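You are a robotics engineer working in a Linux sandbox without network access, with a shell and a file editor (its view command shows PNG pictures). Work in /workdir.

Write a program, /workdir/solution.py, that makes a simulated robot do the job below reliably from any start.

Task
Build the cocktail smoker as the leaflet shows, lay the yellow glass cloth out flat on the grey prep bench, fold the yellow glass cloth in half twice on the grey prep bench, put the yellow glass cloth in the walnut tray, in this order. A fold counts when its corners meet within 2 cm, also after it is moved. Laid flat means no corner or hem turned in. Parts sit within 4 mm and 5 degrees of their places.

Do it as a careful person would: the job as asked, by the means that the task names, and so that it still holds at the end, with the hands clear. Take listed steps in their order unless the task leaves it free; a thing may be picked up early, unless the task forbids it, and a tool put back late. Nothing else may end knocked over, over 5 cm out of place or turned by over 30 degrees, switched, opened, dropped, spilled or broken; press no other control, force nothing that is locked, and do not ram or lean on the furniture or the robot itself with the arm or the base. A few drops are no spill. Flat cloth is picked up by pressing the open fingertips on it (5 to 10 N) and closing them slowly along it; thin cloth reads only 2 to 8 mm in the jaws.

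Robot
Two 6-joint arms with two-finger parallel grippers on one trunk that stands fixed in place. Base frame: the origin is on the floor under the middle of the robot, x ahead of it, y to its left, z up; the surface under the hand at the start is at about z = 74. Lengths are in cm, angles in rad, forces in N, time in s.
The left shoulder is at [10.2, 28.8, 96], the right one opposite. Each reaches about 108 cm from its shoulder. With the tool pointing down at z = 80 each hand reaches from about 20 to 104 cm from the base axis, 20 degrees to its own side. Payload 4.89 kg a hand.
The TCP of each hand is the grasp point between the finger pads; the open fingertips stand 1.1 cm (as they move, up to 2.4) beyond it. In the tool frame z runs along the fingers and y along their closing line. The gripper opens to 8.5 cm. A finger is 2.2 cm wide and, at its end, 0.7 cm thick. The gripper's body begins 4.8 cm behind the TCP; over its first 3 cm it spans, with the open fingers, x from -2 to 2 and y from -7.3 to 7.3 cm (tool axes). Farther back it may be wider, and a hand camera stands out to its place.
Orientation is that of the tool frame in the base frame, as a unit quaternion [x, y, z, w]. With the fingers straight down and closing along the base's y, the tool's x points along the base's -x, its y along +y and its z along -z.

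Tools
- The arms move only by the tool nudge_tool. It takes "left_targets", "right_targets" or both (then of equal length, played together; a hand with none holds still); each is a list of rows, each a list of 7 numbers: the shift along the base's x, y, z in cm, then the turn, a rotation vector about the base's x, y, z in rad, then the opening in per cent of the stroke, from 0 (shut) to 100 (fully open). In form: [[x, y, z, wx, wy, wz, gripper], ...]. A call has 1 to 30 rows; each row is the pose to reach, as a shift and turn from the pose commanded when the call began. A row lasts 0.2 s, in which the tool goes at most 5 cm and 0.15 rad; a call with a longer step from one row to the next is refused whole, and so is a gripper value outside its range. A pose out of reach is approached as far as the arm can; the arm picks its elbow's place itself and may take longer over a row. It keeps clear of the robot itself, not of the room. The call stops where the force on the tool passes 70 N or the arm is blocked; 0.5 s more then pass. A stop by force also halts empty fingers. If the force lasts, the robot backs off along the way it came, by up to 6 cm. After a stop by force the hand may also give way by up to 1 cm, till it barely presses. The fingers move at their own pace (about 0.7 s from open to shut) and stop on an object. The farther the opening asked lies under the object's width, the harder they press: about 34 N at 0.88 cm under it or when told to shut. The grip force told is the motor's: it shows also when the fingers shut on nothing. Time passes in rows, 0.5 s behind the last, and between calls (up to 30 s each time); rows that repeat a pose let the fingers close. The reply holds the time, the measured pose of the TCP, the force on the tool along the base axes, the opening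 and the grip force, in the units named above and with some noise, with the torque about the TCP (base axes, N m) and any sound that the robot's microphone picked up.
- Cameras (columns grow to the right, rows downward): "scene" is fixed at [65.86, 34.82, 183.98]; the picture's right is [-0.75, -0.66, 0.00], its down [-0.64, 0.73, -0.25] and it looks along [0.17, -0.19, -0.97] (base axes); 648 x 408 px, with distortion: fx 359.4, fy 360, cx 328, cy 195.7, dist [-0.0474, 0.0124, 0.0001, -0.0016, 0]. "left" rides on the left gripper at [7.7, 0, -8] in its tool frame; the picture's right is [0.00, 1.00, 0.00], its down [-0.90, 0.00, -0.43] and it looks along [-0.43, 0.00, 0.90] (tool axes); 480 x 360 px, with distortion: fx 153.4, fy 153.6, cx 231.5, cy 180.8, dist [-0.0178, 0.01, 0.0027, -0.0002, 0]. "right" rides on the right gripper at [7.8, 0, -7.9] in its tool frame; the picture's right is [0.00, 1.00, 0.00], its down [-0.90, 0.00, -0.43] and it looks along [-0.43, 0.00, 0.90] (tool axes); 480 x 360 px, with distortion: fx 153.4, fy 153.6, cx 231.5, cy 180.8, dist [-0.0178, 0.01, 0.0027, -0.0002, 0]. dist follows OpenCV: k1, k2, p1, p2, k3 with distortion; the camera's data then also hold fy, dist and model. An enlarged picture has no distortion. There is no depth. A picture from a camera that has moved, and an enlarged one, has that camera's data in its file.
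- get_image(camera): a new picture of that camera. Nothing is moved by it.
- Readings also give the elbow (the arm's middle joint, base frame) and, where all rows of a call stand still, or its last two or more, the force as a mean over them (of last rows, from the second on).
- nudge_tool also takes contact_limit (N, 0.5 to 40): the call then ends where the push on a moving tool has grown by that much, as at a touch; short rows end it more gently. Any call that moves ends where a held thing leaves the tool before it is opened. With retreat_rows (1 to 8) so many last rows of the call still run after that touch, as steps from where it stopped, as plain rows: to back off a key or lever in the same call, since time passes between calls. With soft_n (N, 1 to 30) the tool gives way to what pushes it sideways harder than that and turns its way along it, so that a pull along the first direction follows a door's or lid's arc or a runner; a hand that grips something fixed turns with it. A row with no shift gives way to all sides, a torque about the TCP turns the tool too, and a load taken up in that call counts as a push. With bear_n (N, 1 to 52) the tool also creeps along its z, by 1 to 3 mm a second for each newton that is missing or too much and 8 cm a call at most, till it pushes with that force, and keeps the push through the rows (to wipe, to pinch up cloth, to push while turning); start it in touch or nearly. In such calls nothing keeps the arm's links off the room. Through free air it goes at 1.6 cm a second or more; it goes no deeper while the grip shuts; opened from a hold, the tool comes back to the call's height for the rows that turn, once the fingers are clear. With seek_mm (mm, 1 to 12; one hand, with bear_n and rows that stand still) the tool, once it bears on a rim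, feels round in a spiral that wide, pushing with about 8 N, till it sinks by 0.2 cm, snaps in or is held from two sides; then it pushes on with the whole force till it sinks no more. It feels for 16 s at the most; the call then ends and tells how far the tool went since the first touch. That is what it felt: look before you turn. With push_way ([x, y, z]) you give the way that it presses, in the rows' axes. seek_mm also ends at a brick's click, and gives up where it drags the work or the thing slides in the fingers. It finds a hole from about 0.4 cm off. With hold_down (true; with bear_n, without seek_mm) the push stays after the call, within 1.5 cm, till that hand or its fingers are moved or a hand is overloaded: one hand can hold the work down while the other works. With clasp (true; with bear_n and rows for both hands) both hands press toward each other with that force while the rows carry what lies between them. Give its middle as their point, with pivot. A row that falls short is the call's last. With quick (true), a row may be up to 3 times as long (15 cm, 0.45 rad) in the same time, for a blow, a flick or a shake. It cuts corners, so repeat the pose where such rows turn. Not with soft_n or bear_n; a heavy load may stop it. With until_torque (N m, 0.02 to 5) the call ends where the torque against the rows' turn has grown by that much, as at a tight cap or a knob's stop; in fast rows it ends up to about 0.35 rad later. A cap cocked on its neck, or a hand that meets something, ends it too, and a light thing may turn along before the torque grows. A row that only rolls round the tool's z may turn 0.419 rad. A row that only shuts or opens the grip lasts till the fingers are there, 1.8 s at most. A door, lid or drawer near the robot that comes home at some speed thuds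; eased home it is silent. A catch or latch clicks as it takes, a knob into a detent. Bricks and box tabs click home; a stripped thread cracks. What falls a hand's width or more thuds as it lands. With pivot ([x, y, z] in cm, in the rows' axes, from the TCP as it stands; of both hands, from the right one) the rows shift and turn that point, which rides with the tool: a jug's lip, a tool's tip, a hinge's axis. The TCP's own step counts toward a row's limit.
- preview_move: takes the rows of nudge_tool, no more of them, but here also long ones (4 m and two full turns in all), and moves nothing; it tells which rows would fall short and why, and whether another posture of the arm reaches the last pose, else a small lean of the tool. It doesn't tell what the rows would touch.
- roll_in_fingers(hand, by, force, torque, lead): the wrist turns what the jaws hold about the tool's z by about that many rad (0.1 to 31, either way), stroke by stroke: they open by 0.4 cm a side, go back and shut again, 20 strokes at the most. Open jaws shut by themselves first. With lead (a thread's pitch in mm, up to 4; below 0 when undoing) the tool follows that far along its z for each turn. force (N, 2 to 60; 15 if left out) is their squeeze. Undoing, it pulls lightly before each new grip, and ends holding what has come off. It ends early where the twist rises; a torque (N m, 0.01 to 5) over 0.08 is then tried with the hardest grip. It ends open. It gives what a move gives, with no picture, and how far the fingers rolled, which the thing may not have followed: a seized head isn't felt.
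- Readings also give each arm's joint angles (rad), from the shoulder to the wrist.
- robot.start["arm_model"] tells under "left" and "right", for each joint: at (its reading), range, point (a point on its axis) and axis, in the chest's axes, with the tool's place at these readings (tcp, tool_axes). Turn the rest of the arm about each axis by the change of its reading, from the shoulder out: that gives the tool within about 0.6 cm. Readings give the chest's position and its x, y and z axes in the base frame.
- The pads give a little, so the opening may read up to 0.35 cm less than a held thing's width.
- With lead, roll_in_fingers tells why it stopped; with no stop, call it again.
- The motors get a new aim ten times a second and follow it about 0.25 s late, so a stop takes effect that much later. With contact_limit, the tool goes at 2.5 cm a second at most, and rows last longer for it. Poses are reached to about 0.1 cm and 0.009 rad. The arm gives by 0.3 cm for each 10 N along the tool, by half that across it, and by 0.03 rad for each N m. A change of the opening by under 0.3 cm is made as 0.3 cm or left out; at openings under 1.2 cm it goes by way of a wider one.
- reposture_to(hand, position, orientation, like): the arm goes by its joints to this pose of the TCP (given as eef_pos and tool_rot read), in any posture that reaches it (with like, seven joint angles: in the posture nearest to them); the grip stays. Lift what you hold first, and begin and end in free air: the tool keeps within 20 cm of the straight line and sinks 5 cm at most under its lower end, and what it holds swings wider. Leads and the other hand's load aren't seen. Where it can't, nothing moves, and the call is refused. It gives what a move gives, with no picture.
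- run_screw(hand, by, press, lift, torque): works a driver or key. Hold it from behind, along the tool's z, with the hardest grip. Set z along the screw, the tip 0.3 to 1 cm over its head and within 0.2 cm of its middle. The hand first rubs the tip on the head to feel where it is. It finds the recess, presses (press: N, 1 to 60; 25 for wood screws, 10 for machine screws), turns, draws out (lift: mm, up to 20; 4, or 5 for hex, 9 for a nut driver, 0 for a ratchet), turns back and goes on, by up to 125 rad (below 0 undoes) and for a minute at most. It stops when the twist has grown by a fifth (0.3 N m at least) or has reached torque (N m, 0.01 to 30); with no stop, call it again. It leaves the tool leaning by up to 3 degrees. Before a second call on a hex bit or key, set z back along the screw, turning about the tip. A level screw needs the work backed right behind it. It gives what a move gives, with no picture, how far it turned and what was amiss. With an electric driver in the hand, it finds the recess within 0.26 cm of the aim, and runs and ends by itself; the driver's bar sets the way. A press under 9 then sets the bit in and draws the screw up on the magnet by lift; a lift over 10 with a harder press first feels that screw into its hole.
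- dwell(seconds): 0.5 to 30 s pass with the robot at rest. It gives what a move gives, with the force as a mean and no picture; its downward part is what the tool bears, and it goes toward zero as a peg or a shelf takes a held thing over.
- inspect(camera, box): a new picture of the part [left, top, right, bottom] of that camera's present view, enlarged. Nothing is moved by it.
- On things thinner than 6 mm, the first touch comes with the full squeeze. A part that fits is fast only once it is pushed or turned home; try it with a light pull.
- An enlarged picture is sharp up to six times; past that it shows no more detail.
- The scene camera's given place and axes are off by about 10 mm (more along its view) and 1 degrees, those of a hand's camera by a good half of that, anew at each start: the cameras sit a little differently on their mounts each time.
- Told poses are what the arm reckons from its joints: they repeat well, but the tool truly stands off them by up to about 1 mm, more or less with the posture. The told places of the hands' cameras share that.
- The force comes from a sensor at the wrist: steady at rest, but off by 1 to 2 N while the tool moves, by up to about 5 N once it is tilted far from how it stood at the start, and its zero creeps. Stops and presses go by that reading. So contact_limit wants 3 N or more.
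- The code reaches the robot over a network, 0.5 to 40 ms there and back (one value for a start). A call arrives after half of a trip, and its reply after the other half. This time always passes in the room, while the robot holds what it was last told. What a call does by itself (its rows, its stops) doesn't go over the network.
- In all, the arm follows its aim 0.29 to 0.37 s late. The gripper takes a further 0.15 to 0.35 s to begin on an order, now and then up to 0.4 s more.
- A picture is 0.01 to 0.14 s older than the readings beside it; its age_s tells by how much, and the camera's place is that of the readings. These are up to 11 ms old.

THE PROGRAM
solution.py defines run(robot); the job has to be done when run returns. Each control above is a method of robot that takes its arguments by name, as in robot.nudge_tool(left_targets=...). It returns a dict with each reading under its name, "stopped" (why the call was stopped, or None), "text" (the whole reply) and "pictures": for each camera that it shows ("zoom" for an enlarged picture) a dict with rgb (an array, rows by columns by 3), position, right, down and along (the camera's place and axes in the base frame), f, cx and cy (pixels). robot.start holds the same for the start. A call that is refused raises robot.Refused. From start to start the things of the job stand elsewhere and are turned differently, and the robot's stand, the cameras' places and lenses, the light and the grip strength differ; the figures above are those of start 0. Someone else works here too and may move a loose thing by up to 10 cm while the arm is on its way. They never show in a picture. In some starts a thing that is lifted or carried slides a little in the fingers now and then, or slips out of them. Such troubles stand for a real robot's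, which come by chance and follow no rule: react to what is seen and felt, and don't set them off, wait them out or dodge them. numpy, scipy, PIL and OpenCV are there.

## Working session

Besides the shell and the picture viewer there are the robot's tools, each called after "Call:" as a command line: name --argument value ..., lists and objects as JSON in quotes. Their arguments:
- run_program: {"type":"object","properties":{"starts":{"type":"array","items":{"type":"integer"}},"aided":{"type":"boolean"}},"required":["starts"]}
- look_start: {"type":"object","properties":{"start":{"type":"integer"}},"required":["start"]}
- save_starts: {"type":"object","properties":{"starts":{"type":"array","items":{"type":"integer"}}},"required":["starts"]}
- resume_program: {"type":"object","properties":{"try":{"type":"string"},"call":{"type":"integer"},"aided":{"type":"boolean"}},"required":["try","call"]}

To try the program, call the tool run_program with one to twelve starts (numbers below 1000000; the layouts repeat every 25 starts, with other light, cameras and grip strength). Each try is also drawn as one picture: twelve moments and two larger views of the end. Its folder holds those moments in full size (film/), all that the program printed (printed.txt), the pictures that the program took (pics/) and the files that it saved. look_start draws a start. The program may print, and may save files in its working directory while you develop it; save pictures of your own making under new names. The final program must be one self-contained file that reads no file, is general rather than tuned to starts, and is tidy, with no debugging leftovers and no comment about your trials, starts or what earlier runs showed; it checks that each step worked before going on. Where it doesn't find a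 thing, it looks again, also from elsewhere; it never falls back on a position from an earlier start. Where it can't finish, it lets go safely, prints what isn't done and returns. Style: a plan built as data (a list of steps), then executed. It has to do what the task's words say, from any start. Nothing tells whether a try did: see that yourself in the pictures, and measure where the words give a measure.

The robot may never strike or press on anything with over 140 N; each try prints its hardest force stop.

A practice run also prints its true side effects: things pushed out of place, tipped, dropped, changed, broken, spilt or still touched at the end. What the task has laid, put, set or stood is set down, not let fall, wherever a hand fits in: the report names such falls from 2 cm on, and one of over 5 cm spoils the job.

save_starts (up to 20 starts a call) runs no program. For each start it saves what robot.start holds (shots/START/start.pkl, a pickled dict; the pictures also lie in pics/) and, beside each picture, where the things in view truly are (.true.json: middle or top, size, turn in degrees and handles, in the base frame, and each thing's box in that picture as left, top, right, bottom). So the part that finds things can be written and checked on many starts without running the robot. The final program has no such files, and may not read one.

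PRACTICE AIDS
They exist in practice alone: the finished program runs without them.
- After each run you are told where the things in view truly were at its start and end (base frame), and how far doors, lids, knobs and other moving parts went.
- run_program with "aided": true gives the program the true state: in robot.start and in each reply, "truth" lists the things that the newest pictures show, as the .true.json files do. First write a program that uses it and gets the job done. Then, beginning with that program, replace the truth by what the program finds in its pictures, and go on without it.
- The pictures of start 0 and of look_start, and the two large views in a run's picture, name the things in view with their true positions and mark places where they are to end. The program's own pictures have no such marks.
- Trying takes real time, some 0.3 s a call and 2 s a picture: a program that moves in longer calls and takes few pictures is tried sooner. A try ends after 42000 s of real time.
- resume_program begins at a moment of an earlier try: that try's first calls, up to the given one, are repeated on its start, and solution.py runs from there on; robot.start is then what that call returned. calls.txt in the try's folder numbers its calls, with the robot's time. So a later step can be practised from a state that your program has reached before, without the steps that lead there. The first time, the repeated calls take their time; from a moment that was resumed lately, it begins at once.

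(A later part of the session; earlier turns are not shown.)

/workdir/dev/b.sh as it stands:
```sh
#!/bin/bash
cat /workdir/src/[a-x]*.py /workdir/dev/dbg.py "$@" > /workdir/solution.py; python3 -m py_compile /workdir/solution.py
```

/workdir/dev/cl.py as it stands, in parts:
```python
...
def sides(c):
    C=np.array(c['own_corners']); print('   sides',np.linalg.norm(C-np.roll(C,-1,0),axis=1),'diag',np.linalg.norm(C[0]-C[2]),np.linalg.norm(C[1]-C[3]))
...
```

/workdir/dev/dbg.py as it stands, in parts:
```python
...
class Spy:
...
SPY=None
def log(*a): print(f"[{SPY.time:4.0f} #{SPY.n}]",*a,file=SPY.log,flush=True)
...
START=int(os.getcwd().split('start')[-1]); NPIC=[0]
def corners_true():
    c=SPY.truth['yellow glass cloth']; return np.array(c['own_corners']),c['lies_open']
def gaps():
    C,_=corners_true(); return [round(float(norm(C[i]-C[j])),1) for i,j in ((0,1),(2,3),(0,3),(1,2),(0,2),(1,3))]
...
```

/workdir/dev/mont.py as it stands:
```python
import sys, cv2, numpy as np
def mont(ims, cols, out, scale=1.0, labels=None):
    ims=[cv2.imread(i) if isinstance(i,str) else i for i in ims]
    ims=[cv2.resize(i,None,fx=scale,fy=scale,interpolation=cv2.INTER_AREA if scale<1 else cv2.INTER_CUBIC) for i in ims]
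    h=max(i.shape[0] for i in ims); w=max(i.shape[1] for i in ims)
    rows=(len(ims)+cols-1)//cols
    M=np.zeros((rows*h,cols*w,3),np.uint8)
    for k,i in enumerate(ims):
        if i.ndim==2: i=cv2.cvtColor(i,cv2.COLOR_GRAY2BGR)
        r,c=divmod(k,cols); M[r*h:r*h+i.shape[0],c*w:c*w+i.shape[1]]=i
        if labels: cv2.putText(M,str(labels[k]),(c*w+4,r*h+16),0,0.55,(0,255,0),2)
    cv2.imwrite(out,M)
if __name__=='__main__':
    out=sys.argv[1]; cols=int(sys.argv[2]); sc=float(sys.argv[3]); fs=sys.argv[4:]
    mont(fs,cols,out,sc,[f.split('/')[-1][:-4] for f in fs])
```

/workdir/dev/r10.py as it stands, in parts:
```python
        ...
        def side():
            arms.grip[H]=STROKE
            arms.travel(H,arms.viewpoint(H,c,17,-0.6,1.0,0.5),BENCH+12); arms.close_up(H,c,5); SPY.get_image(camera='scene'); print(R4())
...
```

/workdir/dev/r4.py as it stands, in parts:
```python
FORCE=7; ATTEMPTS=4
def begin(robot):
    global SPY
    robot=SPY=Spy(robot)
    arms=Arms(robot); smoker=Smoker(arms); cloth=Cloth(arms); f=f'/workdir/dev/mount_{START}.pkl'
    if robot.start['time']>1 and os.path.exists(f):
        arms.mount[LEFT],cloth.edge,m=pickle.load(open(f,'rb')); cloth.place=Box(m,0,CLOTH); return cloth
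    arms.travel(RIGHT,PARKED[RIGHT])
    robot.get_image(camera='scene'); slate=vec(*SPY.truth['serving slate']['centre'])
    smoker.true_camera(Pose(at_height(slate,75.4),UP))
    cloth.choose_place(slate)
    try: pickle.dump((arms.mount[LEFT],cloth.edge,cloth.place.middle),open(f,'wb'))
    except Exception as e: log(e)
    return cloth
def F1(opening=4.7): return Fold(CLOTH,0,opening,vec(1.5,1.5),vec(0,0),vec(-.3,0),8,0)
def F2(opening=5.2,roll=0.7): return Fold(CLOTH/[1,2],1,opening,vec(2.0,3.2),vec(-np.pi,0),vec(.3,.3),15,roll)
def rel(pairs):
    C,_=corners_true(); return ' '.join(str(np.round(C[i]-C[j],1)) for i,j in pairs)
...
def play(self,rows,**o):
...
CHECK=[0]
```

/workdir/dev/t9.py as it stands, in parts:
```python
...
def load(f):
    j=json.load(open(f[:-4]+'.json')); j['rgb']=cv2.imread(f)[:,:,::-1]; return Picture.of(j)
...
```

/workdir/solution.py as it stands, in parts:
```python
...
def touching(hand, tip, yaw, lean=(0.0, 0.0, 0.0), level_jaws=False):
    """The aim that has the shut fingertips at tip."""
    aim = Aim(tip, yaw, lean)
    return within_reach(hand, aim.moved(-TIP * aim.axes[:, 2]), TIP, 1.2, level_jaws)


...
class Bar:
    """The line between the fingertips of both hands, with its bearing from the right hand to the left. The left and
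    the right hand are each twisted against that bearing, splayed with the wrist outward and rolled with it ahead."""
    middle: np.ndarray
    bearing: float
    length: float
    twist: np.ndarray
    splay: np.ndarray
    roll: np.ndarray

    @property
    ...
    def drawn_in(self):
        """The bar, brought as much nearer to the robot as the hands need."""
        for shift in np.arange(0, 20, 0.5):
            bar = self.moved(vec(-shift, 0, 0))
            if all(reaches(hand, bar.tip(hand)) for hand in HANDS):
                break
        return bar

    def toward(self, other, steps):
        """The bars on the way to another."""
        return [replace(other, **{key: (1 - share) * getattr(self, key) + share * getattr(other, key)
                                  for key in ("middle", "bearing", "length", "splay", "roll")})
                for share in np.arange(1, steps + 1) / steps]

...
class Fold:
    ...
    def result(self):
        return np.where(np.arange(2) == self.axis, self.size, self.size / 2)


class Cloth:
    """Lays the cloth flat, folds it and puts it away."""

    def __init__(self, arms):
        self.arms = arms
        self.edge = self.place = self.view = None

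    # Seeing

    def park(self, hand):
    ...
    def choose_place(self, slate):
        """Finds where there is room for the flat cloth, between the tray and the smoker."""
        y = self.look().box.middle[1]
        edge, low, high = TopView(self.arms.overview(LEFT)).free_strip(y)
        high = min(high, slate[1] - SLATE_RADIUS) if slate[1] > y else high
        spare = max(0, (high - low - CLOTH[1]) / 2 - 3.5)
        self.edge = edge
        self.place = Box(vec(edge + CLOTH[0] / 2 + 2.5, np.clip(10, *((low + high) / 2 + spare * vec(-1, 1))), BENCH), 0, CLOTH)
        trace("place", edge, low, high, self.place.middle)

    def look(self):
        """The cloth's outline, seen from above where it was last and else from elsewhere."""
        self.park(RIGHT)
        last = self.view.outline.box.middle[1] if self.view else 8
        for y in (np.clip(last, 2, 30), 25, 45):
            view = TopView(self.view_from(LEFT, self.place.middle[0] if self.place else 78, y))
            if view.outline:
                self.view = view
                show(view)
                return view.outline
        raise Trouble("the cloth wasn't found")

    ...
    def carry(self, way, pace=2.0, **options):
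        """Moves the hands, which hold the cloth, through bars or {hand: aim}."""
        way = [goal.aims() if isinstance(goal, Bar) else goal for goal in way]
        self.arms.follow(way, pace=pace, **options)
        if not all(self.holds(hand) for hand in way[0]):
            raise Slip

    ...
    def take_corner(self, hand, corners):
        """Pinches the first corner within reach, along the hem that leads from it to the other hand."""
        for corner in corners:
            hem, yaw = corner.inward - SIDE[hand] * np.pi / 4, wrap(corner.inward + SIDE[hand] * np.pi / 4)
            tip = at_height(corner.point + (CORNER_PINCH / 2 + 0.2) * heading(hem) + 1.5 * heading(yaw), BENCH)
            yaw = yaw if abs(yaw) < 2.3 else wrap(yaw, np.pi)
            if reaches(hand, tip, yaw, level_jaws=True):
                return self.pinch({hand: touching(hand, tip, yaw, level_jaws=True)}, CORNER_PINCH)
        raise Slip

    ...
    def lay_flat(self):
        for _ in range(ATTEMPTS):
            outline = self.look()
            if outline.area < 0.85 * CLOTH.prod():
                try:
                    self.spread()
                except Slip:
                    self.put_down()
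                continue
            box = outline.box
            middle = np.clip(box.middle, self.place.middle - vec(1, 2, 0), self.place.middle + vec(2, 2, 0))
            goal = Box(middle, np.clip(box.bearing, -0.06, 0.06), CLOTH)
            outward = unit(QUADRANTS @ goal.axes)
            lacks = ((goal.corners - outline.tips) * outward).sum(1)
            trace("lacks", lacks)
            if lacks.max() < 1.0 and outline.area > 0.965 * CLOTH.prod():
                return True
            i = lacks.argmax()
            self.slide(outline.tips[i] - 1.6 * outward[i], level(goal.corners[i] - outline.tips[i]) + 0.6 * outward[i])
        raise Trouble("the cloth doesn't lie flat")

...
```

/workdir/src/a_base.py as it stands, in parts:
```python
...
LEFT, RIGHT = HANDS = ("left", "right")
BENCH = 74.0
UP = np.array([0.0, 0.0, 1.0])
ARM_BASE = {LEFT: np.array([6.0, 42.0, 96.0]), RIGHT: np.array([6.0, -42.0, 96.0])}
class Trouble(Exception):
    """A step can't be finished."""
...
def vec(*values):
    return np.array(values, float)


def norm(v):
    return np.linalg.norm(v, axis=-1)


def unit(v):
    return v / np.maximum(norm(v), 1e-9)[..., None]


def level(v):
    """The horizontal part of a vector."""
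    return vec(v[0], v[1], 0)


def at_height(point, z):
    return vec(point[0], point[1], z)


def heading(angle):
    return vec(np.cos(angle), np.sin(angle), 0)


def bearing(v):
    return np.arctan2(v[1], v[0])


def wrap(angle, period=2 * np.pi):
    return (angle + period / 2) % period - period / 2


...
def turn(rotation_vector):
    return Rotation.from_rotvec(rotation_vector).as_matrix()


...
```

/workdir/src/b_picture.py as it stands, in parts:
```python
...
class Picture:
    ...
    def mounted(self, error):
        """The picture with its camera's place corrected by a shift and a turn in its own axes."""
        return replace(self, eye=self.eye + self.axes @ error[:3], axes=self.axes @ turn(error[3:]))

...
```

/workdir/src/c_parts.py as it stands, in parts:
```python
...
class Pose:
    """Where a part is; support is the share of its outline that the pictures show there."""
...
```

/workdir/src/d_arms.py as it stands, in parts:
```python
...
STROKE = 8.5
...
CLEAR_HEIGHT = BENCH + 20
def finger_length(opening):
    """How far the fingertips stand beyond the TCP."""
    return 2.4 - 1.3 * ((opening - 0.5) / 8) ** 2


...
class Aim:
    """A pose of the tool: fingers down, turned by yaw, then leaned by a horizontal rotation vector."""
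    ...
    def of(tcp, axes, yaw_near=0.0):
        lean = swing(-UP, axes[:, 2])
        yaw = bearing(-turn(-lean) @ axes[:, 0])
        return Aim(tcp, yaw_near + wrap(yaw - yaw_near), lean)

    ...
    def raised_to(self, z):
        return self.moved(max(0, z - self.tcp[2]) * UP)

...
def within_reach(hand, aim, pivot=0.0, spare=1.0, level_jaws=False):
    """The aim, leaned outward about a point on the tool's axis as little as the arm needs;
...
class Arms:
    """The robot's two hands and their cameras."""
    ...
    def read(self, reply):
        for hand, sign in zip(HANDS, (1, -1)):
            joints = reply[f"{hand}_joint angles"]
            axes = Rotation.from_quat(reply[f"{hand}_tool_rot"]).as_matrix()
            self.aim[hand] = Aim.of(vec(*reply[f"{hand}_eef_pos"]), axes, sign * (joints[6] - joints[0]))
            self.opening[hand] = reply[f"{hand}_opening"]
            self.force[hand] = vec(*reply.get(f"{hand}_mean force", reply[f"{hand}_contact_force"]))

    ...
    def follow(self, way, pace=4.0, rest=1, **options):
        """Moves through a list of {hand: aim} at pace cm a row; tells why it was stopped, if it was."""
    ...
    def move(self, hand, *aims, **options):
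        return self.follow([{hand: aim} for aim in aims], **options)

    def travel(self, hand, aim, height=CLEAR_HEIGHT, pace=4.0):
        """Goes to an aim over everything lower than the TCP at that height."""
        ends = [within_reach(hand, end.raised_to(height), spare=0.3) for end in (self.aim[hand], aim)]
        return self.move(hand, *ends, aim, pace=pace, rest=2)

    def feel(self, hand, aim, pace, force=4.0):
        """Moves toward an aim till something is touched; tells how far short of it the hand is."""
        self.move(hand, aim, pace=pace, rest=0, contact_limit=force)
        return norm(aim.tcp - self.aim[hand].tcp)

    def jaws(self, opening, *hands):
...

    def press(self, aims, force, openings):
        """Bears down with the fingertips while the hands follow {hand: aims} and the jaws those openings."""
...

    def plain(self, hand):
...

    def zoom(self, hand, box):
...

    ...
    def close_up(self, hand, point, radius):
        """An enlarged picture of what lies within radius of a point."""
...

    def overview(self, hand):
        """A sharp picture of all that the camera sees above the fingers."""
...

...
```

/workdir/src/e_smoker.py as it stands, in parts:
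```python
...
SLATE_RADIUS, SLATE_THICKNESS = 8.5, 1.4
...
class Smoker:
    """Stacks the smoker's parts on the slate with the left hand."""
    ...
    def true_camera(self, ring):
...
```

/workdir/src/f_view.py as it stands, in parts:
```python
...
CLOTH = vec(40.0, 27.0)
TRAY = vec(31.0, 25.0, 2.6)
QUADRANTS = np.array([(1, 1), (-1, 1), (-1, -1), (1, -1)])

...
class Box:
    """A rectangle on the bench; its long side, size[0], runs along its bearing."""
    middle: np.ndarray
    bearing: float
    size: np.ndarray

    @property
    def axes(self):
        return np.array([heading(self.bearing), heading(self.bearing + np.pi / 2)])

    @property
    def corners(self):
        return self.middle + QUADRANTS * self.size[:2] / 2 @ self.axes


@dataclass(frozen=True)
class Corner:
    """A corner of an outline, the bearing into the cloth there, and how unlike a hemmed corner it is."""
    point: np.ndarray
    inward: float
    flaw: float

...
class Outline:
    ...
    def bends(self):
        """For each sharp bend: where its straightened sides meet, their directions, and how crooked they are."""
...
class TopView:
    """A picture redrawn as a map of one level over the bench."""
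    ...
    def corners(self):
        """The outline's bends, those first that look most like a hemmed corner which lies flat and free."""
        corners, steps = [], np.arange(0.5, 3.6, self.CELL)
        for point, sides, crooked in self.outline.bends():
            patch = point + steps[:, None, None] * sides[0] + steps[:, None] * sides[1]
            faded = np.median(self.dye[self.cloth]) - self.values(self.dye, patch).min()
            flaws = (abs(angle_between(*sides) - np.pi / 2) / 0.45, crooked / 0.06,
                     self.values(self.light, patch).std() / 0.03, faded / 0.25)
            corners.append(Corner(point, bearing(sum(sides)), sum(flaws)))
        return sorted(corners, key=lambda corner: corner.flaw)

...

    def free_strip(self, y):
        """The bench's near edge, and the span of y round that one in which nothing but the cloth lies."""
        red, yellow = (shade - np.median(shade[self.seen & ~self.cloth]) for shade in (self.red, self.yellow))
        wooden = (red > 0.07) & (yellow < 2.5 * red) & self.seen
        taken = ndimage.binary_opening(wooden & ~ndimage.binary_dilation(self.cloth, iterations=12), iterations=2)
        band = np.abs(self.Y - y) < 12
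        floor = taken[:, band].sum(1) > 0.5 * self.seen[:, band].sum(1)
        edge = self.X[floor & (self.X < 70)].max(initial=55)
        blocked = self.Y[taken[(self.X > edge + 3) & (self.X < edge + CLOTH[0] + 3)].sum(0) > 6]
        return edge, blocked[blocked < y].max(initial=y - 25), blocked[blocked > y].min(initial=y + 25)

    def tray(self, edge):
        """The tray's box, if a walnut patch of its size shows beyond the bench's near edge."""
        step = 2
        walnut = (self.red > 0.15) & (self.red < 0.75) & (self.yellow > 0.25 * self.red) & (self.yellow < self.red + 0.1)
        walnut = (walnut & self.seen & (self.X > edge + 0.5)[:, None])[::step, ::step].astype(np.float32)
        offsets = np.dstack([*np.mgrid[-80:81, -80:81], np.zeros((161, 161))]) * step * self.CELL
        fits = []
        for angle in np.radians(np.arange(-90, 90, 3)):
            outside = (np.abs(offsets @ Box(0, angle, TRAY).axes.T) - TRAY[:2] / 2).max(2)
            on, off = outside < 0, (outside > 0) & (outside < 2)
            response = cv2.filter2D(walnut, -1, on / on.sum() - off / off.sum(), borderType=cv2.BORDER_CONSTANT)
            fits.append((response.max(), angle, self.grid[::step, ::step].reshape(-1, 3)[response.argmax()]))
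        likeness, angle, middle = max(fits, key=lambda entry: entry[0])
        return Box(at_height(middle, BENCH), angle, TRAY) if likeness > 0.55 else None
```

```bash
cd /workdir && cp src/g_cloth.py dev/g_cloth_midline.txt && cat > src/g_cloth.py <<'E'

# ---------------------------------------------------------------- handling the cloth

TIP = finger_length(0.5)
SIDE = {LEFT: 1, RIGHT: -1}
PARKED = {LEFT: Aim(vec(62, 42, 104)), RIGHT: Aim(vec(58, -36, 104))}
PINCH_OPENING, FACE_OPENING, FACE_PITCH = 4.4, 5.5, 1.1
HEM_OVERHANG, CORNER_OVERHANG = 2.7, 3.7
PACKET = CLOTH / 2
# How far behind its end, and how high, the held hem goes while the flat cloth is laid down
LAYING_WAY = ((30, 33.3), (28.8, 24.5), (23.8, 20.3), (15, 13.3), (6.3, 5.8), (0, 0.8))


class Rumpled(Exception):
    """The cloth has slipped from a hand or lost its shape."""


def touching(hand, tip, yaw, lean=(0.0, 0.0, 0.0), level_jaws=False):
    """The aim that has the shut fingertips at tip."""
    aim = Aim(tip, yaw, lean)
    return within_reach(hand, aim.moved(-TIP * aim.axes[:, 2]), TIP, 1.2, level_jaws)


def pitched(hand, tip, toward, pitch):
    """The aim for a grip on the cloth's faces, with the fingers pitched toward a bearing."""
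    return touching(hand, tip, toward - SIDE[hand] * np.pi / 2, -pitch * heading(toward + np.pi / 2))


def reaches(hand, tip, yaw=0.0, level_jaws=False):
    try:
        return norm(touching(hand, tip, yaw, level_jaws=level_jaws).lean) <= 0.7
    except Trouble:
        return False


@dataclass(frozen=True)
class Bar:
    """The line between the fingertips of both hands, with its bearing from the right hand to the left. The left and
    the right hand are each twisted against that bearing, splayed with the wrist outward and rolled with it ahead."""
    middle: np.ndarray
    bearing: float
    length: float
    twist: np.ndarray
    splay: np.ndarray
    roll: np.ndarray

    @property
    def ahead(self):
        return heading(self.bearing + np.pi / 2)

    def tip(self, hand):
        return self.middle + SIDE[hand] * self.length / 2 * heading(self.bearing)

    def aims(self):
        aims = {}
        for hand, twist, splay, roll in zip(HANDS, self.twist, self.splay, self.roll):
            upright = Aim(self.tip(hand), self.bearing + twist)
            axes = turn(-roll * heading(self.bearing)) @ turn(SIDE[hand] * splay * self.ahead) @ upright.axes
            aim = Aim.of(upright.tcp, axes, upright.yaw)
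            aims[hand] = touching(hand, aim.tcp, aim.yaw, aim.lean)
        return aims

    def moved(self, shift):
        return replace(self, middle=self.middle + shift)

    def at(self, middle, roll):
        return replace(self, middle=middle, roll=np.full(2, roll))

    def drawn_in(self):
        """The bar, brought as much nearer to the robot as the hands need."""
        for shift in np.arange(0, 20, 0.5):
            bar = self.moved(vec(-shift, 0, 0))
            if all(reaches(hand, bar.tip(hand)) for hand in HANDS):
                break
        return bar

    def toward(self, other, steps):
        """The bars on the way to another."""
        return [replace(other, **{key: (1 - share) * getattr(self, key) + share * getattr(other, key)
                                  for key in ("middle", "bearing", "length", "splay", "roll")})
                for share in np.arange(1, steps + 1) / steps]


@dataclass(frozen=True)
class Fold:
    """A fold across a piece so long and wide. Before it, fingertips that far ahead of the piece's middle
    spin the piece by an angle and draw it to the bench's edge. The hands that take it there are splayed so."""
    size: np.ndarray
    lead: float
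    spin: float
    splay: np.ndarray


class Cloth:
    """Lays the cloth flat, folds it and puts it away."""

    def __init__(self, arms):
        self.arms = arms
        self.edge = self.room = self.stack = self.place = self.view = None

    # Seeing

    def park(self, hand):
        self.arms.grip[hand] = STROKE
        self.arms.travel(hand, PARKED[hand])

    def view_from(self, hand, x, y, z=BENCH + 0.2):
        """The map of a level that the hand's camera gives from high above a place."""
        self.arms.grip[hand] = STROKE
        self.arms.travel(hand, within_reach(hand, Aim(vec(x, y, BENCH + 30))))
        return TopView(self.arms.zoom(hand, (70, 0, 400, 250)).mounted(self.arms.mount[hand]), z)

    def look(self, x=78):
        """The cloth's outline, seen from above where it was last and else from elsewhere."""
        self.park(RIGHT)
        last = self.view.outline.box.middle[1] if self.view else 8
        for place in ((x, np.clip(last, 2, 30)), (78, -5), (78, 25), (78, 45)):
            view = self.view_from(LEFT, *place)
            if view.outline:
                self.view = view
                return view.outline
        raise Trouble("the cloth wasn't found")

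    def choose_place(self, stack):
        """Finds where there is room for the flat cloth, between the tray and the smoker."""
        y = self.look().box.middle[1]
        self.edge, low, high = TopView(self.arms.overview(LEFT)).free_strip(y)
        self.stack, self.room = stack, vec(low, min(high, stack[1] - SLATE_RADIUS) if stack[1] > y else high)
        self.place = Box(vec(self.edge + CLOTH[0] / 2 + 2.5, self.free_y(10, CLOTH[1] / 2 + 3.5), BENCH), 0, CLOTH)

    def free_y(self, wish, margin):
        """The y nearest to a wish that keeps a margin to the things on both sides, as far as there is room."""
        spare = max(0, np.ptp(self.room) / 2 - margin)
        return np.clip(wish, self.room.mean() - spare, self.room.mean() + spare)

    def find_tray(self):
        for place in ((76, -28), (82, -10), (78, -48)):
            tray = self.view_from(RIGHT, *place, TRAY_SEEN_AT).tray(self.edge)
            if tray:
                return tray
        raise Trouble("the tray wasn't found")

    # Gripping and dragging

    def hover(self, hand, aim, opening):
        self.arms.grip[hand] = opening
        self.arms.travel(hand, within_reach(hand, aim.moved(6 * UP), TIP, spare=0.3))

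    def holds(self, hand):
        return self.arms.grip[hand] == 0 and self.arms.opening[hand] > 0.1

    def carry(self, way, pace=2.0, **options):
        """Moves the hands, which hold the cloth, through bars or {hand: aim}."""
        way = [goal.aims() if isinstance(goal, Bar) else goal for goal in way]
        self.arms.follow(way, pace=pace, **options)
        if not all(self.holds(hand) for hand in way[0]):
            raise Rumpled

    def let_go(self, shifts, opening):
        """Opens the jaws, draws each hand off the cloth by its shift and raises it."""
        arms = self.arms
        arms.play({hand: [(arms.aim[hand], opening)] * 4 for hand in shifts})
        arms.follow([{hand: within_reach(hand, arms.aim[hand].moved(shift + height * UP), TIP, 0.3)
                      for hand, shift in shifts.items()} for height in (1.5, 8)], pace=1.5)
        for hand in sorted(shifts, reverse=True):
            arms.move(hand, within_reach(hand, arms.aim[hand].raised_to(CLEAR_HEIGHT), TIP, 0.3))

    def put_down(self):
        """Clears the empty hands away and trails what is still held out on the bench."""
        arms = self.arms
        holder = next((hand for hand in HANDS if self.holds(hand)), None)
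        for hand in HANDS:
            if hand != holder:
                self.let_go({hand: -3 * arms.aim[hand].axes[:, 2]}, 3)
                self.park(hand)
        if holder:
            end = self.place.middle + vec(-12, 0, 1)
            arms.move(holder, within_reach(holder, arms.aim[holder].raised_to(BENCH + 30), TIP, 0.3),
                      *(touching(holder, end + vec(ahead, 0, height), 0) for ahead, height in ((14, 40), (18, 24), (0, 0))), pace=3)
            self.let_go({holder: np.zeros(3)}, 3)

    def drag(self, hand, aim, opening, way, force):
        """Sets the fingertips on the cloth at an aim and drags it through a way of (shift, spin)."""
        arms = self.arms
        self.park(LEFT if hand == RIGHT else RIGHT)
        self.hover(hand, aim, opening)
        arms.move(hand, aim.moved(1.5 * UP))
        arms.feel(hand, aim.moved(-UP), 0.5, 3)
        first = arms.aim[hand]
        aims = [first] * 2
        for shift, spin in way:
            last, goal = aims[-1], replace(first.moved(shift), yaw=first.yaw + spin)
            count = 1 + int(max(norm(goal.tcp - last.tcp) / 0.8, abs(goal.yaw - last.yaw) / 0.1))
            aims += [last.toward(goal, (i + 1) / count) for i in range(count)]
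        arms.press({hand: aims}, force, [opening] * len(aims))
        arms.move(hand, within_reach(hand, arms.aim[hand].moved(6 * UP), TIP, 0.3))

    def slide(self, point, shift):
        """Drags one point of the cloth by a shut fingertip, with the hand's camera turned away from the smoker."""
        ends = [at_height(point, BENCH), at_height(point + shift, BENCH)]
        hand = min(HANDS, key=lambda hand: max(norm(end - ARM_BASE[hand]) for end in ends))
        yaw = np.clip(bearing(self.stack - point), -1.6, 1.6) if norm(level(self.stack - point)) < 22 else 0
        lean = max((touching(hand, end, yaw).lean for end in ends), key=norm)
        self.drag(hand, touching(hand, ends[0], yaw, lean), 0, [(shift, 0)], 3)

    def shove(self, box, middle, spin, lead):
        """Moves the whole piece by two open fingertips; it is spun where it has room on all sides."""
        way = [(middle - box.middle, spin)]
        if abs(spin) > 0.3:
            radius = norm(box.size) / 2 + 1
            pivot = vec(self.edge + radius, self.free_y(box.middle[1], radius), BENCH) - box.middle
            way = [(pivot, 0), (pivot, spin)] + way
        point = box.middle - lead * box.axes[0]
        way = [(shift + (turn(angle * UP) - np.eye(3)) @ (point - box.middle), angle) for shift, angle in way]
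        yaw = wrap(box.bearing + (0 if lead else np.pi / 2) + spin / 2, np.pi) - spin / 2
        self.drag(LEFT, Aim(at_height(point, BENCH + finger_length(STROKE)), yaw), STROKE, way, 4)

    def inspect_piece(self, size):
        """The outline of the cloth, which has to be a rectangle of this size."""
        outline = self.look(self.edge + 10)
        if np.abs(outline.box.size - size - 0.3).max() > 1.8 or outline.area < 0.88 * size.prod():
            raise Rumpled
        return outline

    def bring_to_edge(self, goal, spin, lead=0):
        """Shoves the piece, which has to be spun by about that angle, to a goal; gives its outline there."""
        outline = self.view.outline
        for _ in range(4):
            spin += wrap(goal.bearing - outline.box.bearing - spin, np.pi)
            if abs(spin) < 0.07 and (np.abs(goal.middle - outline.box.middle)[:2] < (0.6, 2.5)).all():
                return outline
            self.shove(outline.box, goal.middle, spin, lead)
            outline, spin = self.inspect_piece(goal.size), 0
        raise Rumpled

    def take_by_faces(self, aims, overhang):
        """Takes what juts over the bench's edge: the lower finger rises under it, then stays while the jaws shut.
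        Where a hand gets nothing, both withdraw. Tells whether the cloth is held."""
        arms = self.arms

        def opened(opening, back=0.0, height=0.0):
            return {hand: aim.moved(opening / 2 * aim.axes[:, 1] * np.sign(aim.axes[2, 1]) + vec(-back, 0, height)
                                    + (TIP - finger_length(opening)) * aim.axes[:, 2]) for hand, aim in aims.items()}

        outside = [opened(FACE_OPENING, overhang + 1.5, height) for height in (7, -2.3)]
        for hand, aim in outside[0].items():
            arms.grip[hand] = FACE_OPENING
            arms.travel(hand, replace(aim.moved(14 * UP), lean=0.3 * aim.lean))
        arms.follow(outside, pace=3, rest=0)
        if not arms.follow([opened(FACE_OPENING, 0, -2.3), opened(FACE_OPENING)], pace=1.2):
            openings = [*np.arange(FACE_OPENING, 1.1, -0.6), 0, 0, 0, 0]
            arms.play({hand: [(opened(opening)[hand], opening) for opening in openings] for hand in aims})
        if all(self.holds(hand) for hand in aims):
            return True
        arms.jaws(2, *aims)
        arms.follow([opened(2, overhang + 1.5, height) for height in (0, 8)])
        return False

    # Laying flat

    def take_corner(self, hand, corners):
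        """Pinches the first corner within reach, along the hem that leads from it to the other hand."""
        arms = self.arms
        for corner in corners:
            hem, yaw = corner.inward - SIDE[hand] * np.pi / 4, wrap(corner.inward + SIDE[hand] * np.pi / 4)
            tip = at_height(corner.point + (PINCH_OPENING / 2 + 0.2) * heading(hem) + 1.5 * heading(yaw), BENCH)
            yaw = yaw if abs(yaw) < 2.3 else wrap(yaw, np.pi)
            if reaches(hand, tip, yaw, level_jaws=True):
                break
        else:
            raise Rumpled
        shy = 0.5 * (norm(level(self.stack - tip)) < 19) * np.sign(heading(yaw) @ (tip - self.stack))
        aim = touching(hand, tip, yaw, shy * heading(yaw + np.pi / 2), level_jaws=True)
        self.hover(hand, aim, PINCH_OPENING)
        arms.move(hand, *(aim.moved((height + 1.1 * np.sin(norm(aim.lean))) * UP) for height in (1.5, 0.2)), pace=2.5)
        openings = [PINCH_OPENING, *np.arange(PINCH_OPENING, 1.2, -1.1), 1.2, 0]
        arms.press({hand: [arms.aim[hand]] * len(openings)}, 7, openings)
        self.carry([{hand: aim.moved(3 * UP)}])

    def take_two_corners(self):
        """Takes both ends of the left hem where that lies free, else one corner and then one that trails from it."""
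        arms, x, y = self.arms, self.edge + 15, self.place.middle[1] - 6
        near, far = ([c for c in self.view.corners if c.flaw < 3 and abs(wrap(c.inward - inward)) < 0.4]
                     for inward in (-np.pi / 4, -3 * np.pi / 4))
        self.park(LEFT)
        if near and far and abs(norm(far[0].point - near[0].point) - CLOTH[0] + 1.5) < 3:
            self.take_corner(LEFT, far)
            self.take_corner(RIGHT, near)
            return
        self.take_corner(RIGHT, self.view.corners)
        self.carry([{RIGHT: aim} for aim in (arms.aim[RIGHT].moved(5 * UP), Aim(vec(x, y - 13, BENCH + 33)),
                                             within_reach(RIGHT, Aim(vec(x + 7, y - 24, BENCH + 18), 0, vec(0.3, 0, 0))))], 3)
        held = arms.aim[RIGHT].tcp
        view = self.view_from(LEFT, x + 3, y + 8)
        corners = [c for c in view.corners if c.point[1] > held[1] + 13]
        self.take_corner(LEFT, sorted(corners, key=lambda c: c.flaw + 0.2 * abs(norm(c.point - held) - 35)))

    def spread(self):
        """Takes two corners, stretches the hem between them and lays the cloth down from it."""
        arms = self.arms
        self.take_two_corners()
        bar = Bar(vec(self.edge + 15, self.place.middle[1] - 6, BENCH + 30), np.pi / 2, 17,
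                  np.full(2, -np.pi / 2), vec(0.3, 0.3), vec(0, 0))
        self.carry([bar], pace=3)
        self.carry([replace(bar, length=44)], pace=0.35, contact_limit=3.5)
        bar = replace(bar, length=norm(arms.aim[LEFT].point(TIP * UP) - arms.aim[RIGHT].point(TIP * UP)) - 1.5)
        end = Bar(self.place.middle + vec(0, CLOTH[1] / 2 - 1.5, 0), 0, bar.length + 0.5, bar.twist, vec(0, 0), vec(0, -0.55))
        way = [end.moved(vec(0, -behind, height)).drawn_in() for behind, height in LAYING_WAY]
        self.carry([bar, *bar.toward(replace(way[0], length=bar.length), 10)], pace=2.5)
        self.carry(way[1:], pace=1.5)
        # Opening while they bear down and part, the jaws draw their pleats out
        openings = vec(0, 0, 1.2, 2.3, 3.4, 4.5, 5.4)
        arms.press({hand: [arms.aim[hand].moved(vec(0.37 * SIDE[hand] * opening, 0, 0)) for opening in openings]
                    for hand in HANDS}, 4, openings)
        self.let_go({hand: -3 * arms.aim[hand].axes[:, 2] for hand in HANDS}, openings[-1])

    def lay_flat(self):
        """Spreads the cloth and draws out its corners till it is a whole rectangle at its place."""
        for _ in range(6):
            outline = self.look()
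            for _ in range(6):
                if outline.area < 0.86 * CLOTH.prod():
                    break
                box = outline.box
                middle = np.clip(box.middle, self.place.middle - vec(1, 2, 0), self.place.middle + vec(2, 2, 0))
                goal = Box(middle, np.clip(box.bearing, -0.06, 0.06), CLOTH)
                outward = unit(QUADRANTS @ goal.axes)
                lacks = ((goal.corners - outline.tips) * outward).sum(1)
                if lacks.max() < 1.0 and outline.area > 0.965 * CLOTH.prod() and self.view.is_whole:
                    return
                i = lacks.argmax()
                self.slide(outline.tips[i] - 1.6 * outward[i], level(goal.corners[i] - outline.tips[i]) + 0.6 * outward[i])
                outline = self.look()
            try:
                self.spread()
            except Rumpled:
                self.put_down()
        raise Trouble("the cloth doesn't lie flat")

    # Folding

    def take_near_end(self, fold):
        """Brings the piece's near end over the edge and takes it at both sides; gives its corners and the hands' bar."""
        length, width = fold.size
        goal = Box(vec(self.edge - HEM_OVERHANG + length / 2, self.free_y(5, width / 2 + 2), BENCH), 0, fold.size)
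        for spin in (fold.spin, 0, 0):
            corners = self.bring_to_edge(goal, spin, fold.lead).tips[[1, 2]]
            bar = Bar(vec(self.edge - 0.1, corners[:, 1].mean(), BENCH + 0.1), np.pi / 2, np.ptp(corners[:, 1]) - 3.6,
                      vec(-np.pi, 0), fold.splay, np.full(2, FACE_PITCH))
            if self.take_by_faces(bar.aims(), HEM_OVERHANG):
                return corners, bar
            self.inspect_piece(fold.size)
        raise Rumpled

    def fold(self, fold):
        """Lifts the near end, which draws the far one within reach, and turns it over onto that."""
        near, bar = self.take_near_end(fold)
        half = fold.size[0] / 2
        depth = bar.middle[0] - near[:, 0].mean()
        radius = half - depth
        crease = vec(self.edge + 23.4 - half, bar.middle[1], BENCH)
        self.carry([bar.at(bar.middle + 2.5 * UP, 1.0), bar.at(crease + radius * vec(-0.48, 0, 0.95), 0.45),
                    bar.at(crease + radius * vec(-0.2, 0, 0.95), 0)], pace=1.8)
        view = TopView(self.arms.close_up(LEFT, crease + vec(half, 0, 0), 20))
        far = [view.corner_near(crease + vec(half, side * fold.size[1] / 2, 0), vec(1, side, 0)) for side in (1, -1)]
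        if far[0] is None or far[1] is None:
            raise Rumpled
        across = unit(far[0] - far[1])
        onward = np.cross(across, UP)
        end = at_height((far[0] + far[1]) / 2 - (depth - OVERSHOOT) * onward, BENCH)
        bar = replace(bar, bearing=bearing(across) + bearing(near[0] - near[1]) - np.pi / 2)
        self.carry([bar.at(end + radius * (0.56 * UP - 0.5 * onward), -0.3), bar.at(end + 1.7 * UP, -0.45)], pace=1.5)
        self.let_go({hand: onward for hand in HANDS}, 2.5)
        self.inspect_piece(vec(fold.size[1], half))

    # Putting away

    def take_open_corner(self):
        """Turns the packet's four loose corners over the edge and takes them; gives the tips' place."""
        slant = bearing(PACKET)
        goal = Box(vec(self.edge - CORNER_OVERHANG + norm(PACKET) / 2, self.free_y(0, 14), BENCH), -slant, PACKET)
        for spin in (-np.pi / 2 - slant, 0, 0):
            corner = self.bring_to_edge(goal, spin).tips[1]
            tip = vec(self.edge - 0.1, corner[1], BENCH + 0.1)
            self.park(LEFT)
            if self.take_by_faces({RIGHT: pitched(RIGHT, tip, 0, FACE_PITCH)}, CORNER_OVERHANG):
                return tip
            self.inspect_piece(PACKET)
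        raise Rumpled

    def put_away(self):
        """Lifts the packet by its loose corners and trails it along its diagonal into the tray."""
        arms, hang = self.arms, norm(PACKET) - CORNER_OVERHANG
        tray = self.find_tray()
        tip = self.take_open_corner()
        self.carry([{RIGHT: pitched(RIGHT, tip + vec(ahead, 0, height), 0, pitch)}
                    for ahead, height, pitch in ((0, 3, 1), (5, 12, 0.5), (12, hang + 7, 0))])
        self.carry([{RIGHT: pitched(RIGHT, tray.middle + vec(6, -6, hang + 7), 0, 0)}], pace=2.5)
        tray = TopView(arms.plain(RIGHT), TRAY_SEEN_AT).tray(self.edge) or tray
        toward = tray.bearing - bearing(PACKET)
        end = tray.middle + (norm(PACKET) / 2 - hang) * heading(toward) + 0.6 * UP
        way = [{RIGHT: pitched(RIGHT, end + behind * heading(toward) + height * UP, toward, pitch)}
               for behind, height, pitch in ((hang + 7, hang + 6, 0), (hang + 7, hang + 2.5, 0), (hang - 2, hang - 2, 0),
                                             (hang / 2 - 1, hang / 2 - 0.5, 0.3), (0, 1.5, 0.55))]
        self.carry(way, pace=1.5)
        self.let_go({RIGHT: -heading(toward)}, 2.5)
        outline = self.view_from(RIGHT, *tray.middle[:2], BENCH + 1).outline
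        if not outline or (np.abs((outline.rim - tray.middle) @ tray.axes.T) > TRAY[:2] / 2).any():
            raise Trouble("the cloth doesn't lie within the tray")
        if np.abs(outline.box.size - PACKET - 0.5).max() > 2:
            raise Trouble("the cloth in the tray isn't neatly folded")
E
python3 - <<'E'
p='/workdir/src/g_cloth.py'; s=open(p).read()
s=s.replace("HEM_OVERHANG, CORNER_OVERHANG = 2.7, 3.7\n","HEM_OVERHANG, CORNER_OVERHANG, OVERSHOOT = 2.7, 3.7, 0.2\n"); open(p,'w').write(s)
p='/workdir/src/f_view.py'; s=open(p).read()
s=s.replace("TRAY = vec(31.0, 25.0, 2.6)\n","TRAY, TRAY_SEEN_AT = vec(31.0, 25.0), BENCH + 2\n").replace("TRAY[:2]","TRAY").replace("self.size[:2] / 2","self.size / 2")
s=s.replace('''        for point, sides, crooked in self.outline.bends():''','''        for point, sides, crooked in self.outline.bends() if self.outline else ():''')
s=s.replace('''    def free_strip(self, y):''','''    @property
    def is_whole(self):
        """Whether the outline has no corner cut off and no dent in a side."""
        rim, tips = self.outline.rim, self.outline.tips
        cut = max(min((norm(corner.point - tip) for corner in self.corners), default=9) for tip in tips)
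        dent = np.cross(unit(np.roll(tips, -1, 0) - tips)[:, None], rim - tips[:, None])[..., 2].min(0).max()
        return cut < 0.75 and dent < 0.8

    def corner_near(self, guess, outward):
        """The outline's point that juts out farthest in a direction, if there is such a one near a guess."""
        rim = self.outline.rim[norm(self.outline.rim - guess) < 5] if self.outline else []
        point = max(rim, key=lambda point: point @ outward, default=None)
        return point if len(rim) and norm(point - guess) < 4.5 else None

    def free_strip(self, y):''')
open(p,'w').write(s)
p='/workdir/src/g_cloth.py'; s=open(p).read(); open(p,'w').write(s.replace("TRAY[:2]","TRAY"))
import re
p='/workdir/src/e_smoker.py'; s=open(p).read(); s=re.sub(r'\n *note\(.*\)(?=\n)','',s); open(p,'w').write(s)
E
grep -n "note(" src/*.py
cat > dev/dbg2.py <<'E'

import json
P=json.load(open('/workdir/dev/par.json'))
def R4():
    SPY.get_image(camera='scene'); return rel([(1,0),(2,0),(3,0)])+' '+str(gaps())
def hook(cls,name,after=None,before=None):
    f=getattr(cls,name)
    def g(self,*a,**k):
        if before: before(self,*a,**k)
        try: r=f(self,*a,**k)
        except (Rumpled,Trouble) as e: log('RAISE',name,repr(e)); raise
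        if after: after(self,r,*a,**k)
        return r
    setattr(cls,name,g)
def cshow(s,r,*a,**k):
    o=r.outline
    if o is None: return log('look: no outline')
    t=(corners_true()[0].tolist(),corners_true()[1]) if 'yellow glass cloth' in SPY.truth else ''
    log(f'look area {o.area:.0f} box {o.box.middle[:2]} {o.box.bearing:.2f} {o.box.size}',[(c.point[:2].round(1).tolist(),round(float(c.flaw),1)) for c in r.corners[:4]],'TRUE',t)
hook(Cloth,'view_from',cshow)
hook(Cloth,'choose_place',lambda s,r,*a:log('PLACE',s.edge,s.room,s.place.middle))
hook(Cloth,'take_corner',lambda s,r,h,c:log('PINCH',h,s.arms.opening[h],s.arms.aim[h].tcp))
hook(Cloth,'spread',lambda s,r:log('SPREAD'))
hook(Cloth,'put_down',before=lambda s:log('PUTDOWN',s.arms.opening))
hook(Cloth,'slide',before=lambda s,p,d:log('SLIDE',p[:2],d[:2]))
hook(Cloth,'shove',before=lambda s,b,m,spin,l:log('SHOVE',(m-b.middle)[:2],round(spin,2)))
hook(Cloth,'lay_flat',lambda s,r:log('FLAT',round(s.view.outline.area)))
hook(Cloth,'find_tray',lambda s,r:log('TRAY',r.middle[:2],round(r.bearing,2),*([SPY.truth['walnut tray']['centre'],SPY.truth['walnut tray']['yaw']+90] if 'walnut tray' in SPY.truth else [])))
AIDED=lambda:'yellow glass cloth' in SPY.truth
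hook(Cloth,'take_by_faces',lambda s,r,aims,o:log('FACES',r,[s.arms.opening[h] for h in aims],R4() if AIDED() and P.get('verbose') else ''))
def folded(s,r,f):
    t=rel([(0,1),(3,2)] if f.lead else [(1,0),(2,0),(3,0)]) if AIDED() else ''
    log('FOLD',t,max(gaps()) if AIDED() and not f.lead else '',s.view.outline.box.size)
hook(Cloth,'fold',folded)
hook(Cloth,'put_away',lambda s,r:log('STOWED',*((rel([(1,0),(2,0),(3,0)]),max(gaps())) if AIDED() else ())))
_cn=TopView.corner_near
def cn(s,g,o):
    r=_cn(s,g,o); log('far',g[:2],r); return r
TopView.corner_near=cn
FOLDS=(Fold(CLOTH,14,0,vec(-.1,.1)),Fold(vec(CLOTH[1],CLOTH[0]/2),0,-np.pi/2,vec(.1,.15)))
E
python3 - <<'E'
p='/workdir/dev/r4.py'; s=open(p).read()
a=s.index("FORCE=7"); b=s.index("def rel(")
s='''
def begin(robot):
    global SPY
    robot=SPY=Spy(robot)
    arms=Arms(robot); smoker=Smoker(arms); cloth=Cloth(arms); f=f'/workdir/dev/state_{START}.pkl'
    if robot.start['time']>1 and os.path.exists(f):
        arms.mount[LEFT],cloth.edge,cloth.room,cloth.stack,m=pickle.load(open(f,'rb')); cloth.place=Box(m,0,CLOTH); return cloth
    arms.travel(RIGHT,PARKED[RIGHT])
    robot.get_image(camera='scene'); slate=vec(*SPY.truth['serving slate']['centre'])
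    smoker.true_camera(Pose(at_height(slate,75.4),UP))
    cloth.choose_place(slate)
    try: pickle.dump((arms.mount[LEFT],cloth.edge,cloth.room,cloth.stack,cloth.place.middle),open(f,'wb'))
    except Exception as e: log(e)
    return cloth
'''+s[b:]
open(p,'w').write(s)
import pickle,numpy as np
m,e,mid=pickle.load(open('/workdir/dev/mount_17.pkl','rb')); print(e,mid)
pickle.dump((m,e,np.array([-22.0,22.5]),np.array([65.4,36.7,75.1]),mid),open('/workdir/dev/state_17.pkl','wb'))
E
grep place runs/033_start17/log.txt
cat > dev/r11.py <<'E'
def run(robot):
    try:
        cloth=begin(robot); CHECK[0]=1
        steps=[cloth.lay_flat,lambda:cloth.fold(FOLDS[0]),lambda:cloth.fold(FOLDS[1]),cloth.put_away]
        if P.get('first',0): cloth.look()
        for s in steps[P.get('first',0):P.get('last',4)]: s()
    except Exception as e: print('TROUBLE',repr(e)); log(traceback.format_exc())
E
cat > dev/sum.sh <<'E'
#!/bin/bash
for r in /workdir/runs/$1_*; do echo "== ${r##*/}"; grep -E "\] +(ARMGAP|STACKGAP|STOP|SOUND|RAISE|PLACE|PINCH|SPREAD|PUTDOWN|SLIDE|SHOVE|FLAT|TRAY|FACES|FOLD|STOWED|SMOKER)|Error" $r/log.txt | sed -E 's/^\[ *([0-9]*) #[0-9]*\] *//; s/  +/ /g; s/\[ /[/g; s/^SLIDE.*/sl/; s/^(PINCH) (.)[a-z]* ([0-9.]+).*/p\2\3/' | cut -c1-${2:-100} | tr '\n' ';' ; echo; done
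E
echo '{"verbose":1}' > dev/par.json; dev/b.sh dev/r4.py dev/dbg2.py dev/r11.py
```

```text
56.849999999999916 [79.35  7.05 74.  ]
[  29 #8] place 56.85 -22.0 24.05 [79.35  7.05 74.  ]
```

Call:
resume_program --try "runs/033_start17" --call 73 --aided true

```text
start 17: the program ran to its end; ended at 402 s after 101 calls; force stops 0; side effects: none; picture: runs/046_start17/film.png
truly, at the start (base frame, cm): serving slate middle [65.4, 36.7, 75.1], turned -10.0 degrees; small rocks glass middle [88.7, 44.4, 78.7], turned 138.0 degrees; oak smoker top middle [92.3, 27.2, 77.0], turned -26.0 degrees; steel burner cup middle [84.0, 28.7, 76.2], turned 91.0 degrees; dark smoker lid middle [77.2, 28.2, 75.7], turned -27.0 degrees; yellow glass cloth middle [81.9, -1.3, 76.0], its own corners [[84.1, -10.0, 74.1], [72.7, -2.2, 74.4], [70.1, -5.6, 74.4], [95.0, 2.1, 74.1]], 34% lying open; grey prep bench top [96.8, 2.3, 74.0], turned -90.0 degrees; cloth tray top [76.7, -36.9, 74.6], turned -103.0 degrees; smoker board middle [86.8, 35.6, 74.4], turned -90.0 degrees; walnut tray middle [76.7, -36.9, 75.3], turned -103.0 degrees
truly, at the end (base frame, cm): serving slate middle [65.4, 36.7, 75.1], turned -10.0 degrees; small rocks glass middle [88.7, 44.4, 78.7], turned 138.0 degrees; oak smoker top middle [92.3, 27.2, 77.0], turned -26.0 degrees; steel burner cup middle [84.0, 28.7, 76.2], turned 91.0 degrees; dark smoker lid middle [77.2, 28.2, 75.7], turned -27.0 degrees; yellow glass cloth middle [65.3, 0.2, 74.4], its own corners [[53.8, 0.2, 74.4], [53.6, -0.5, 74.2], [54.1, -0.5, 74.1], [54.7, -0.4, 72.7]], 27% lying open; grey prep bench top [96.8, 2.3, 74.0], turned -90.0 degrees; cloth tray top [76.7, -36.9, 74.6], turned -103.0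 degrees; walnut tray middle [76.7, -36.9, 75.3], turned -103.0 degrees; small white bowl middle [65.3, -62.2, 75.4], turned 180.0 degrees
TROUBLE Rumpled()
```

```bash
cd /workdir; R=runs/046_start17; cut -c1-260 $R/log.txt | sed -E 's/\[\(.*\)\] TRUE//'; python3 dev/mont.py view/a.png 4 0.6 $(ls $R/pics/*zoom.png | tail -12)
```

```text
[ 157 #2] look area 1057 box [79.56  7.12] -0.02 [39.76 27.95]  ([[99.0, -6.6, 74.1], [59.4, -5.6, 74.1], [61.1, 21.5, 75.0], [99.3, 20.4, 74.1]], 0.98)
[ 157 #2] FLAT 1057
[ 157 #2] SHOVE [-5.41 -2.12] 0.02
[ 173 #10] look area 1055 box [74.4   5.45] 0.00 [39.6 27.9]  ([[94.4, -7.7, 74.1], [54.6, -8.1, 73.4], [55.6, 19.2, 75.0], [93.6, 19.2, 74.1]], 0.98)
[ 191 #15] FACES True [0.22, 0.22] [-39.5  -0.1   1.4] [-39.   26.8   0.8] [-0.6 27.   0. ] [39.5, 38.4, 27.0, 26.9, 47.3, 47.4]
[ 195 #16] far [80.25 19.14] [78.76 18.43 74.  ]
[ 195 #16] far [80.25 -7.86] [79.22 -7.81 74.  ]
[ 218 #23] look area 540 box [70.03  4.61] -1.55 [28.58 19.83]  ([[80.2, -8.1, 74.1], [80.3, -8.4, 74.3], [79.1, 19.0, 75.4], [79.3, 18.7, 74.1]], 0.5)
[ 218 #23] FOLD [-0.1  0.3 -0.2] [ 0.2 -0.3 -1.3]  [28.58 19.83]
[ 218 #23] SHOVE [-2.38  0.39] -1.59
[ 242 #32] look area 525 box [68.2   4.98] 0.02 [27.92 19.96]  ([[55.3, -5.0, 73.0], [54.7, -5.1, 73.4], [82.1, -4.2, 75.1], [81.9, -4.3, 74.1]], 0.5)
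[ 260 #37] FACES True [1.15, 0.29] [-0.3  0.   0.3] [27.2  0.5 -0.4] [27.   0.4 -1.3] [0.4, 0.9, 27.0, 27.5, 27.2, 27.3]
[ 264 #38] far [80.25 14.35] [81.59 14.15 74.  ]
[ 264 #38] far [80.25 -5.65] [82.01 -5.11 74.  ]
[ 285 #45] look area 280 box [76.52  4.64] -1.55 [20.44 14.39]  ([[82.9, -4.7, 74.8], [83.6, -4.5, 74.7], [83.4, -4.1, 74.5], [83.1, -4.2, 74.1]], 0.26)
[ 285 #45] FOLD [ 0.7  0.2 -0.1] [ 0.5  0.6 -0.3] [ 0.2  0.5 -0.7] 0.9 [20.44 14.39]
[ 288 #46] look area 243 box [75.99  4.3 ] -1.53 [20.68 13.95]  ([[82.9, -4.7, 74.8], [83.6, -4.5, 74.7], [83.4, -4.1, 74.5], [83.1, -4.2, 74.1]], 0.26)
[ 288 #46] TRAY [ 77.4 -38.5] -0.26 [76.7, -36.9, 75.3] -13.0
[ 288 #46] SHOVE [-11.31  -4.64] -2.18
[ 315 #55] look area 286 box [65.7  -0.15] -0.58 [20.48 14.49]  ([[53.8, 0.2, 74.4], [53.6, -0.5, 74.2], [54.1, -0.5, 74.1], [54.7, -0.4, 72.7]], 0.27)
[ 335 #62] FACES False [2.02] [-0.2 -0.7 -0.2] [ 0.3 -0.7 -0.3] [ 0.9 -0.6 -1.7] [0.8, 1.5, 2.0, 0.5, 0.8, 1.9]
[ 344 #64] look area 287 box [65.69 -0.12] -0.57 [20.46 14.52]  ([[53.8, 0.2, 74.4], [53.6, -0.5, 74.2], [54.1, -0.5, 74.1], [54.7, -0.4, 72.7]], 0.27)
[ 364 #71] FACES False [2.02] [-0.2 -0.7 -0.2] [ 0.3 -0.7 -0.3] [ 0.9 -0.6 -1.7] [0.8, 1.5, 2.0, 0.5, 0.8, 1.9]
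[ 373 #73] look area 287 box [65.68 -0.09] -0.57 [20.45 14.53]  ([[53.8, 0.2, 74.4], [53.6, -0.5, 74.2], [54.1, -0.5, 74.1], [54.7, -0.4, 72.7]], 0.27)
[ 393 #80] FACES False [2.02] [-0.2 -0.7 -0.2] [ 0.3 -0.7 -0.3] [ 0.9 -0.6 -1.7] [0.8, 1.5, 2.0, 0.5, 0.8, 1.9]
[ 402 #82] look area 287 box [65.69 -0.12] -0.58 [20.45 14.53]  ([[53.8, 0.2, 74.4], [53.6, -0.5, 74.2], [54.1, -0.5, 74.1], [54.7, -0.4, 72.7]], 0.27)
[ 402 #82] RAISE put_away Rumpled()
[ 402 #82] Traceback (most recent call last):
  File "solution.py", line 1519, in run
    for s in steps[P.get('first',0):P.get('last',4)]: s()
                                                      ~^^
  File "solution.py", line 1483, in g
    try: r=f(self,*a,**k)
           ~^^^^^^^^^^^^^
  File "solution.py", line 1361, in put_away
    tip = self.take_open_corner()
  File "solution.py", line 1355, in take_open_corner
    raise Rumpled
<run_path>.Rumpled
```

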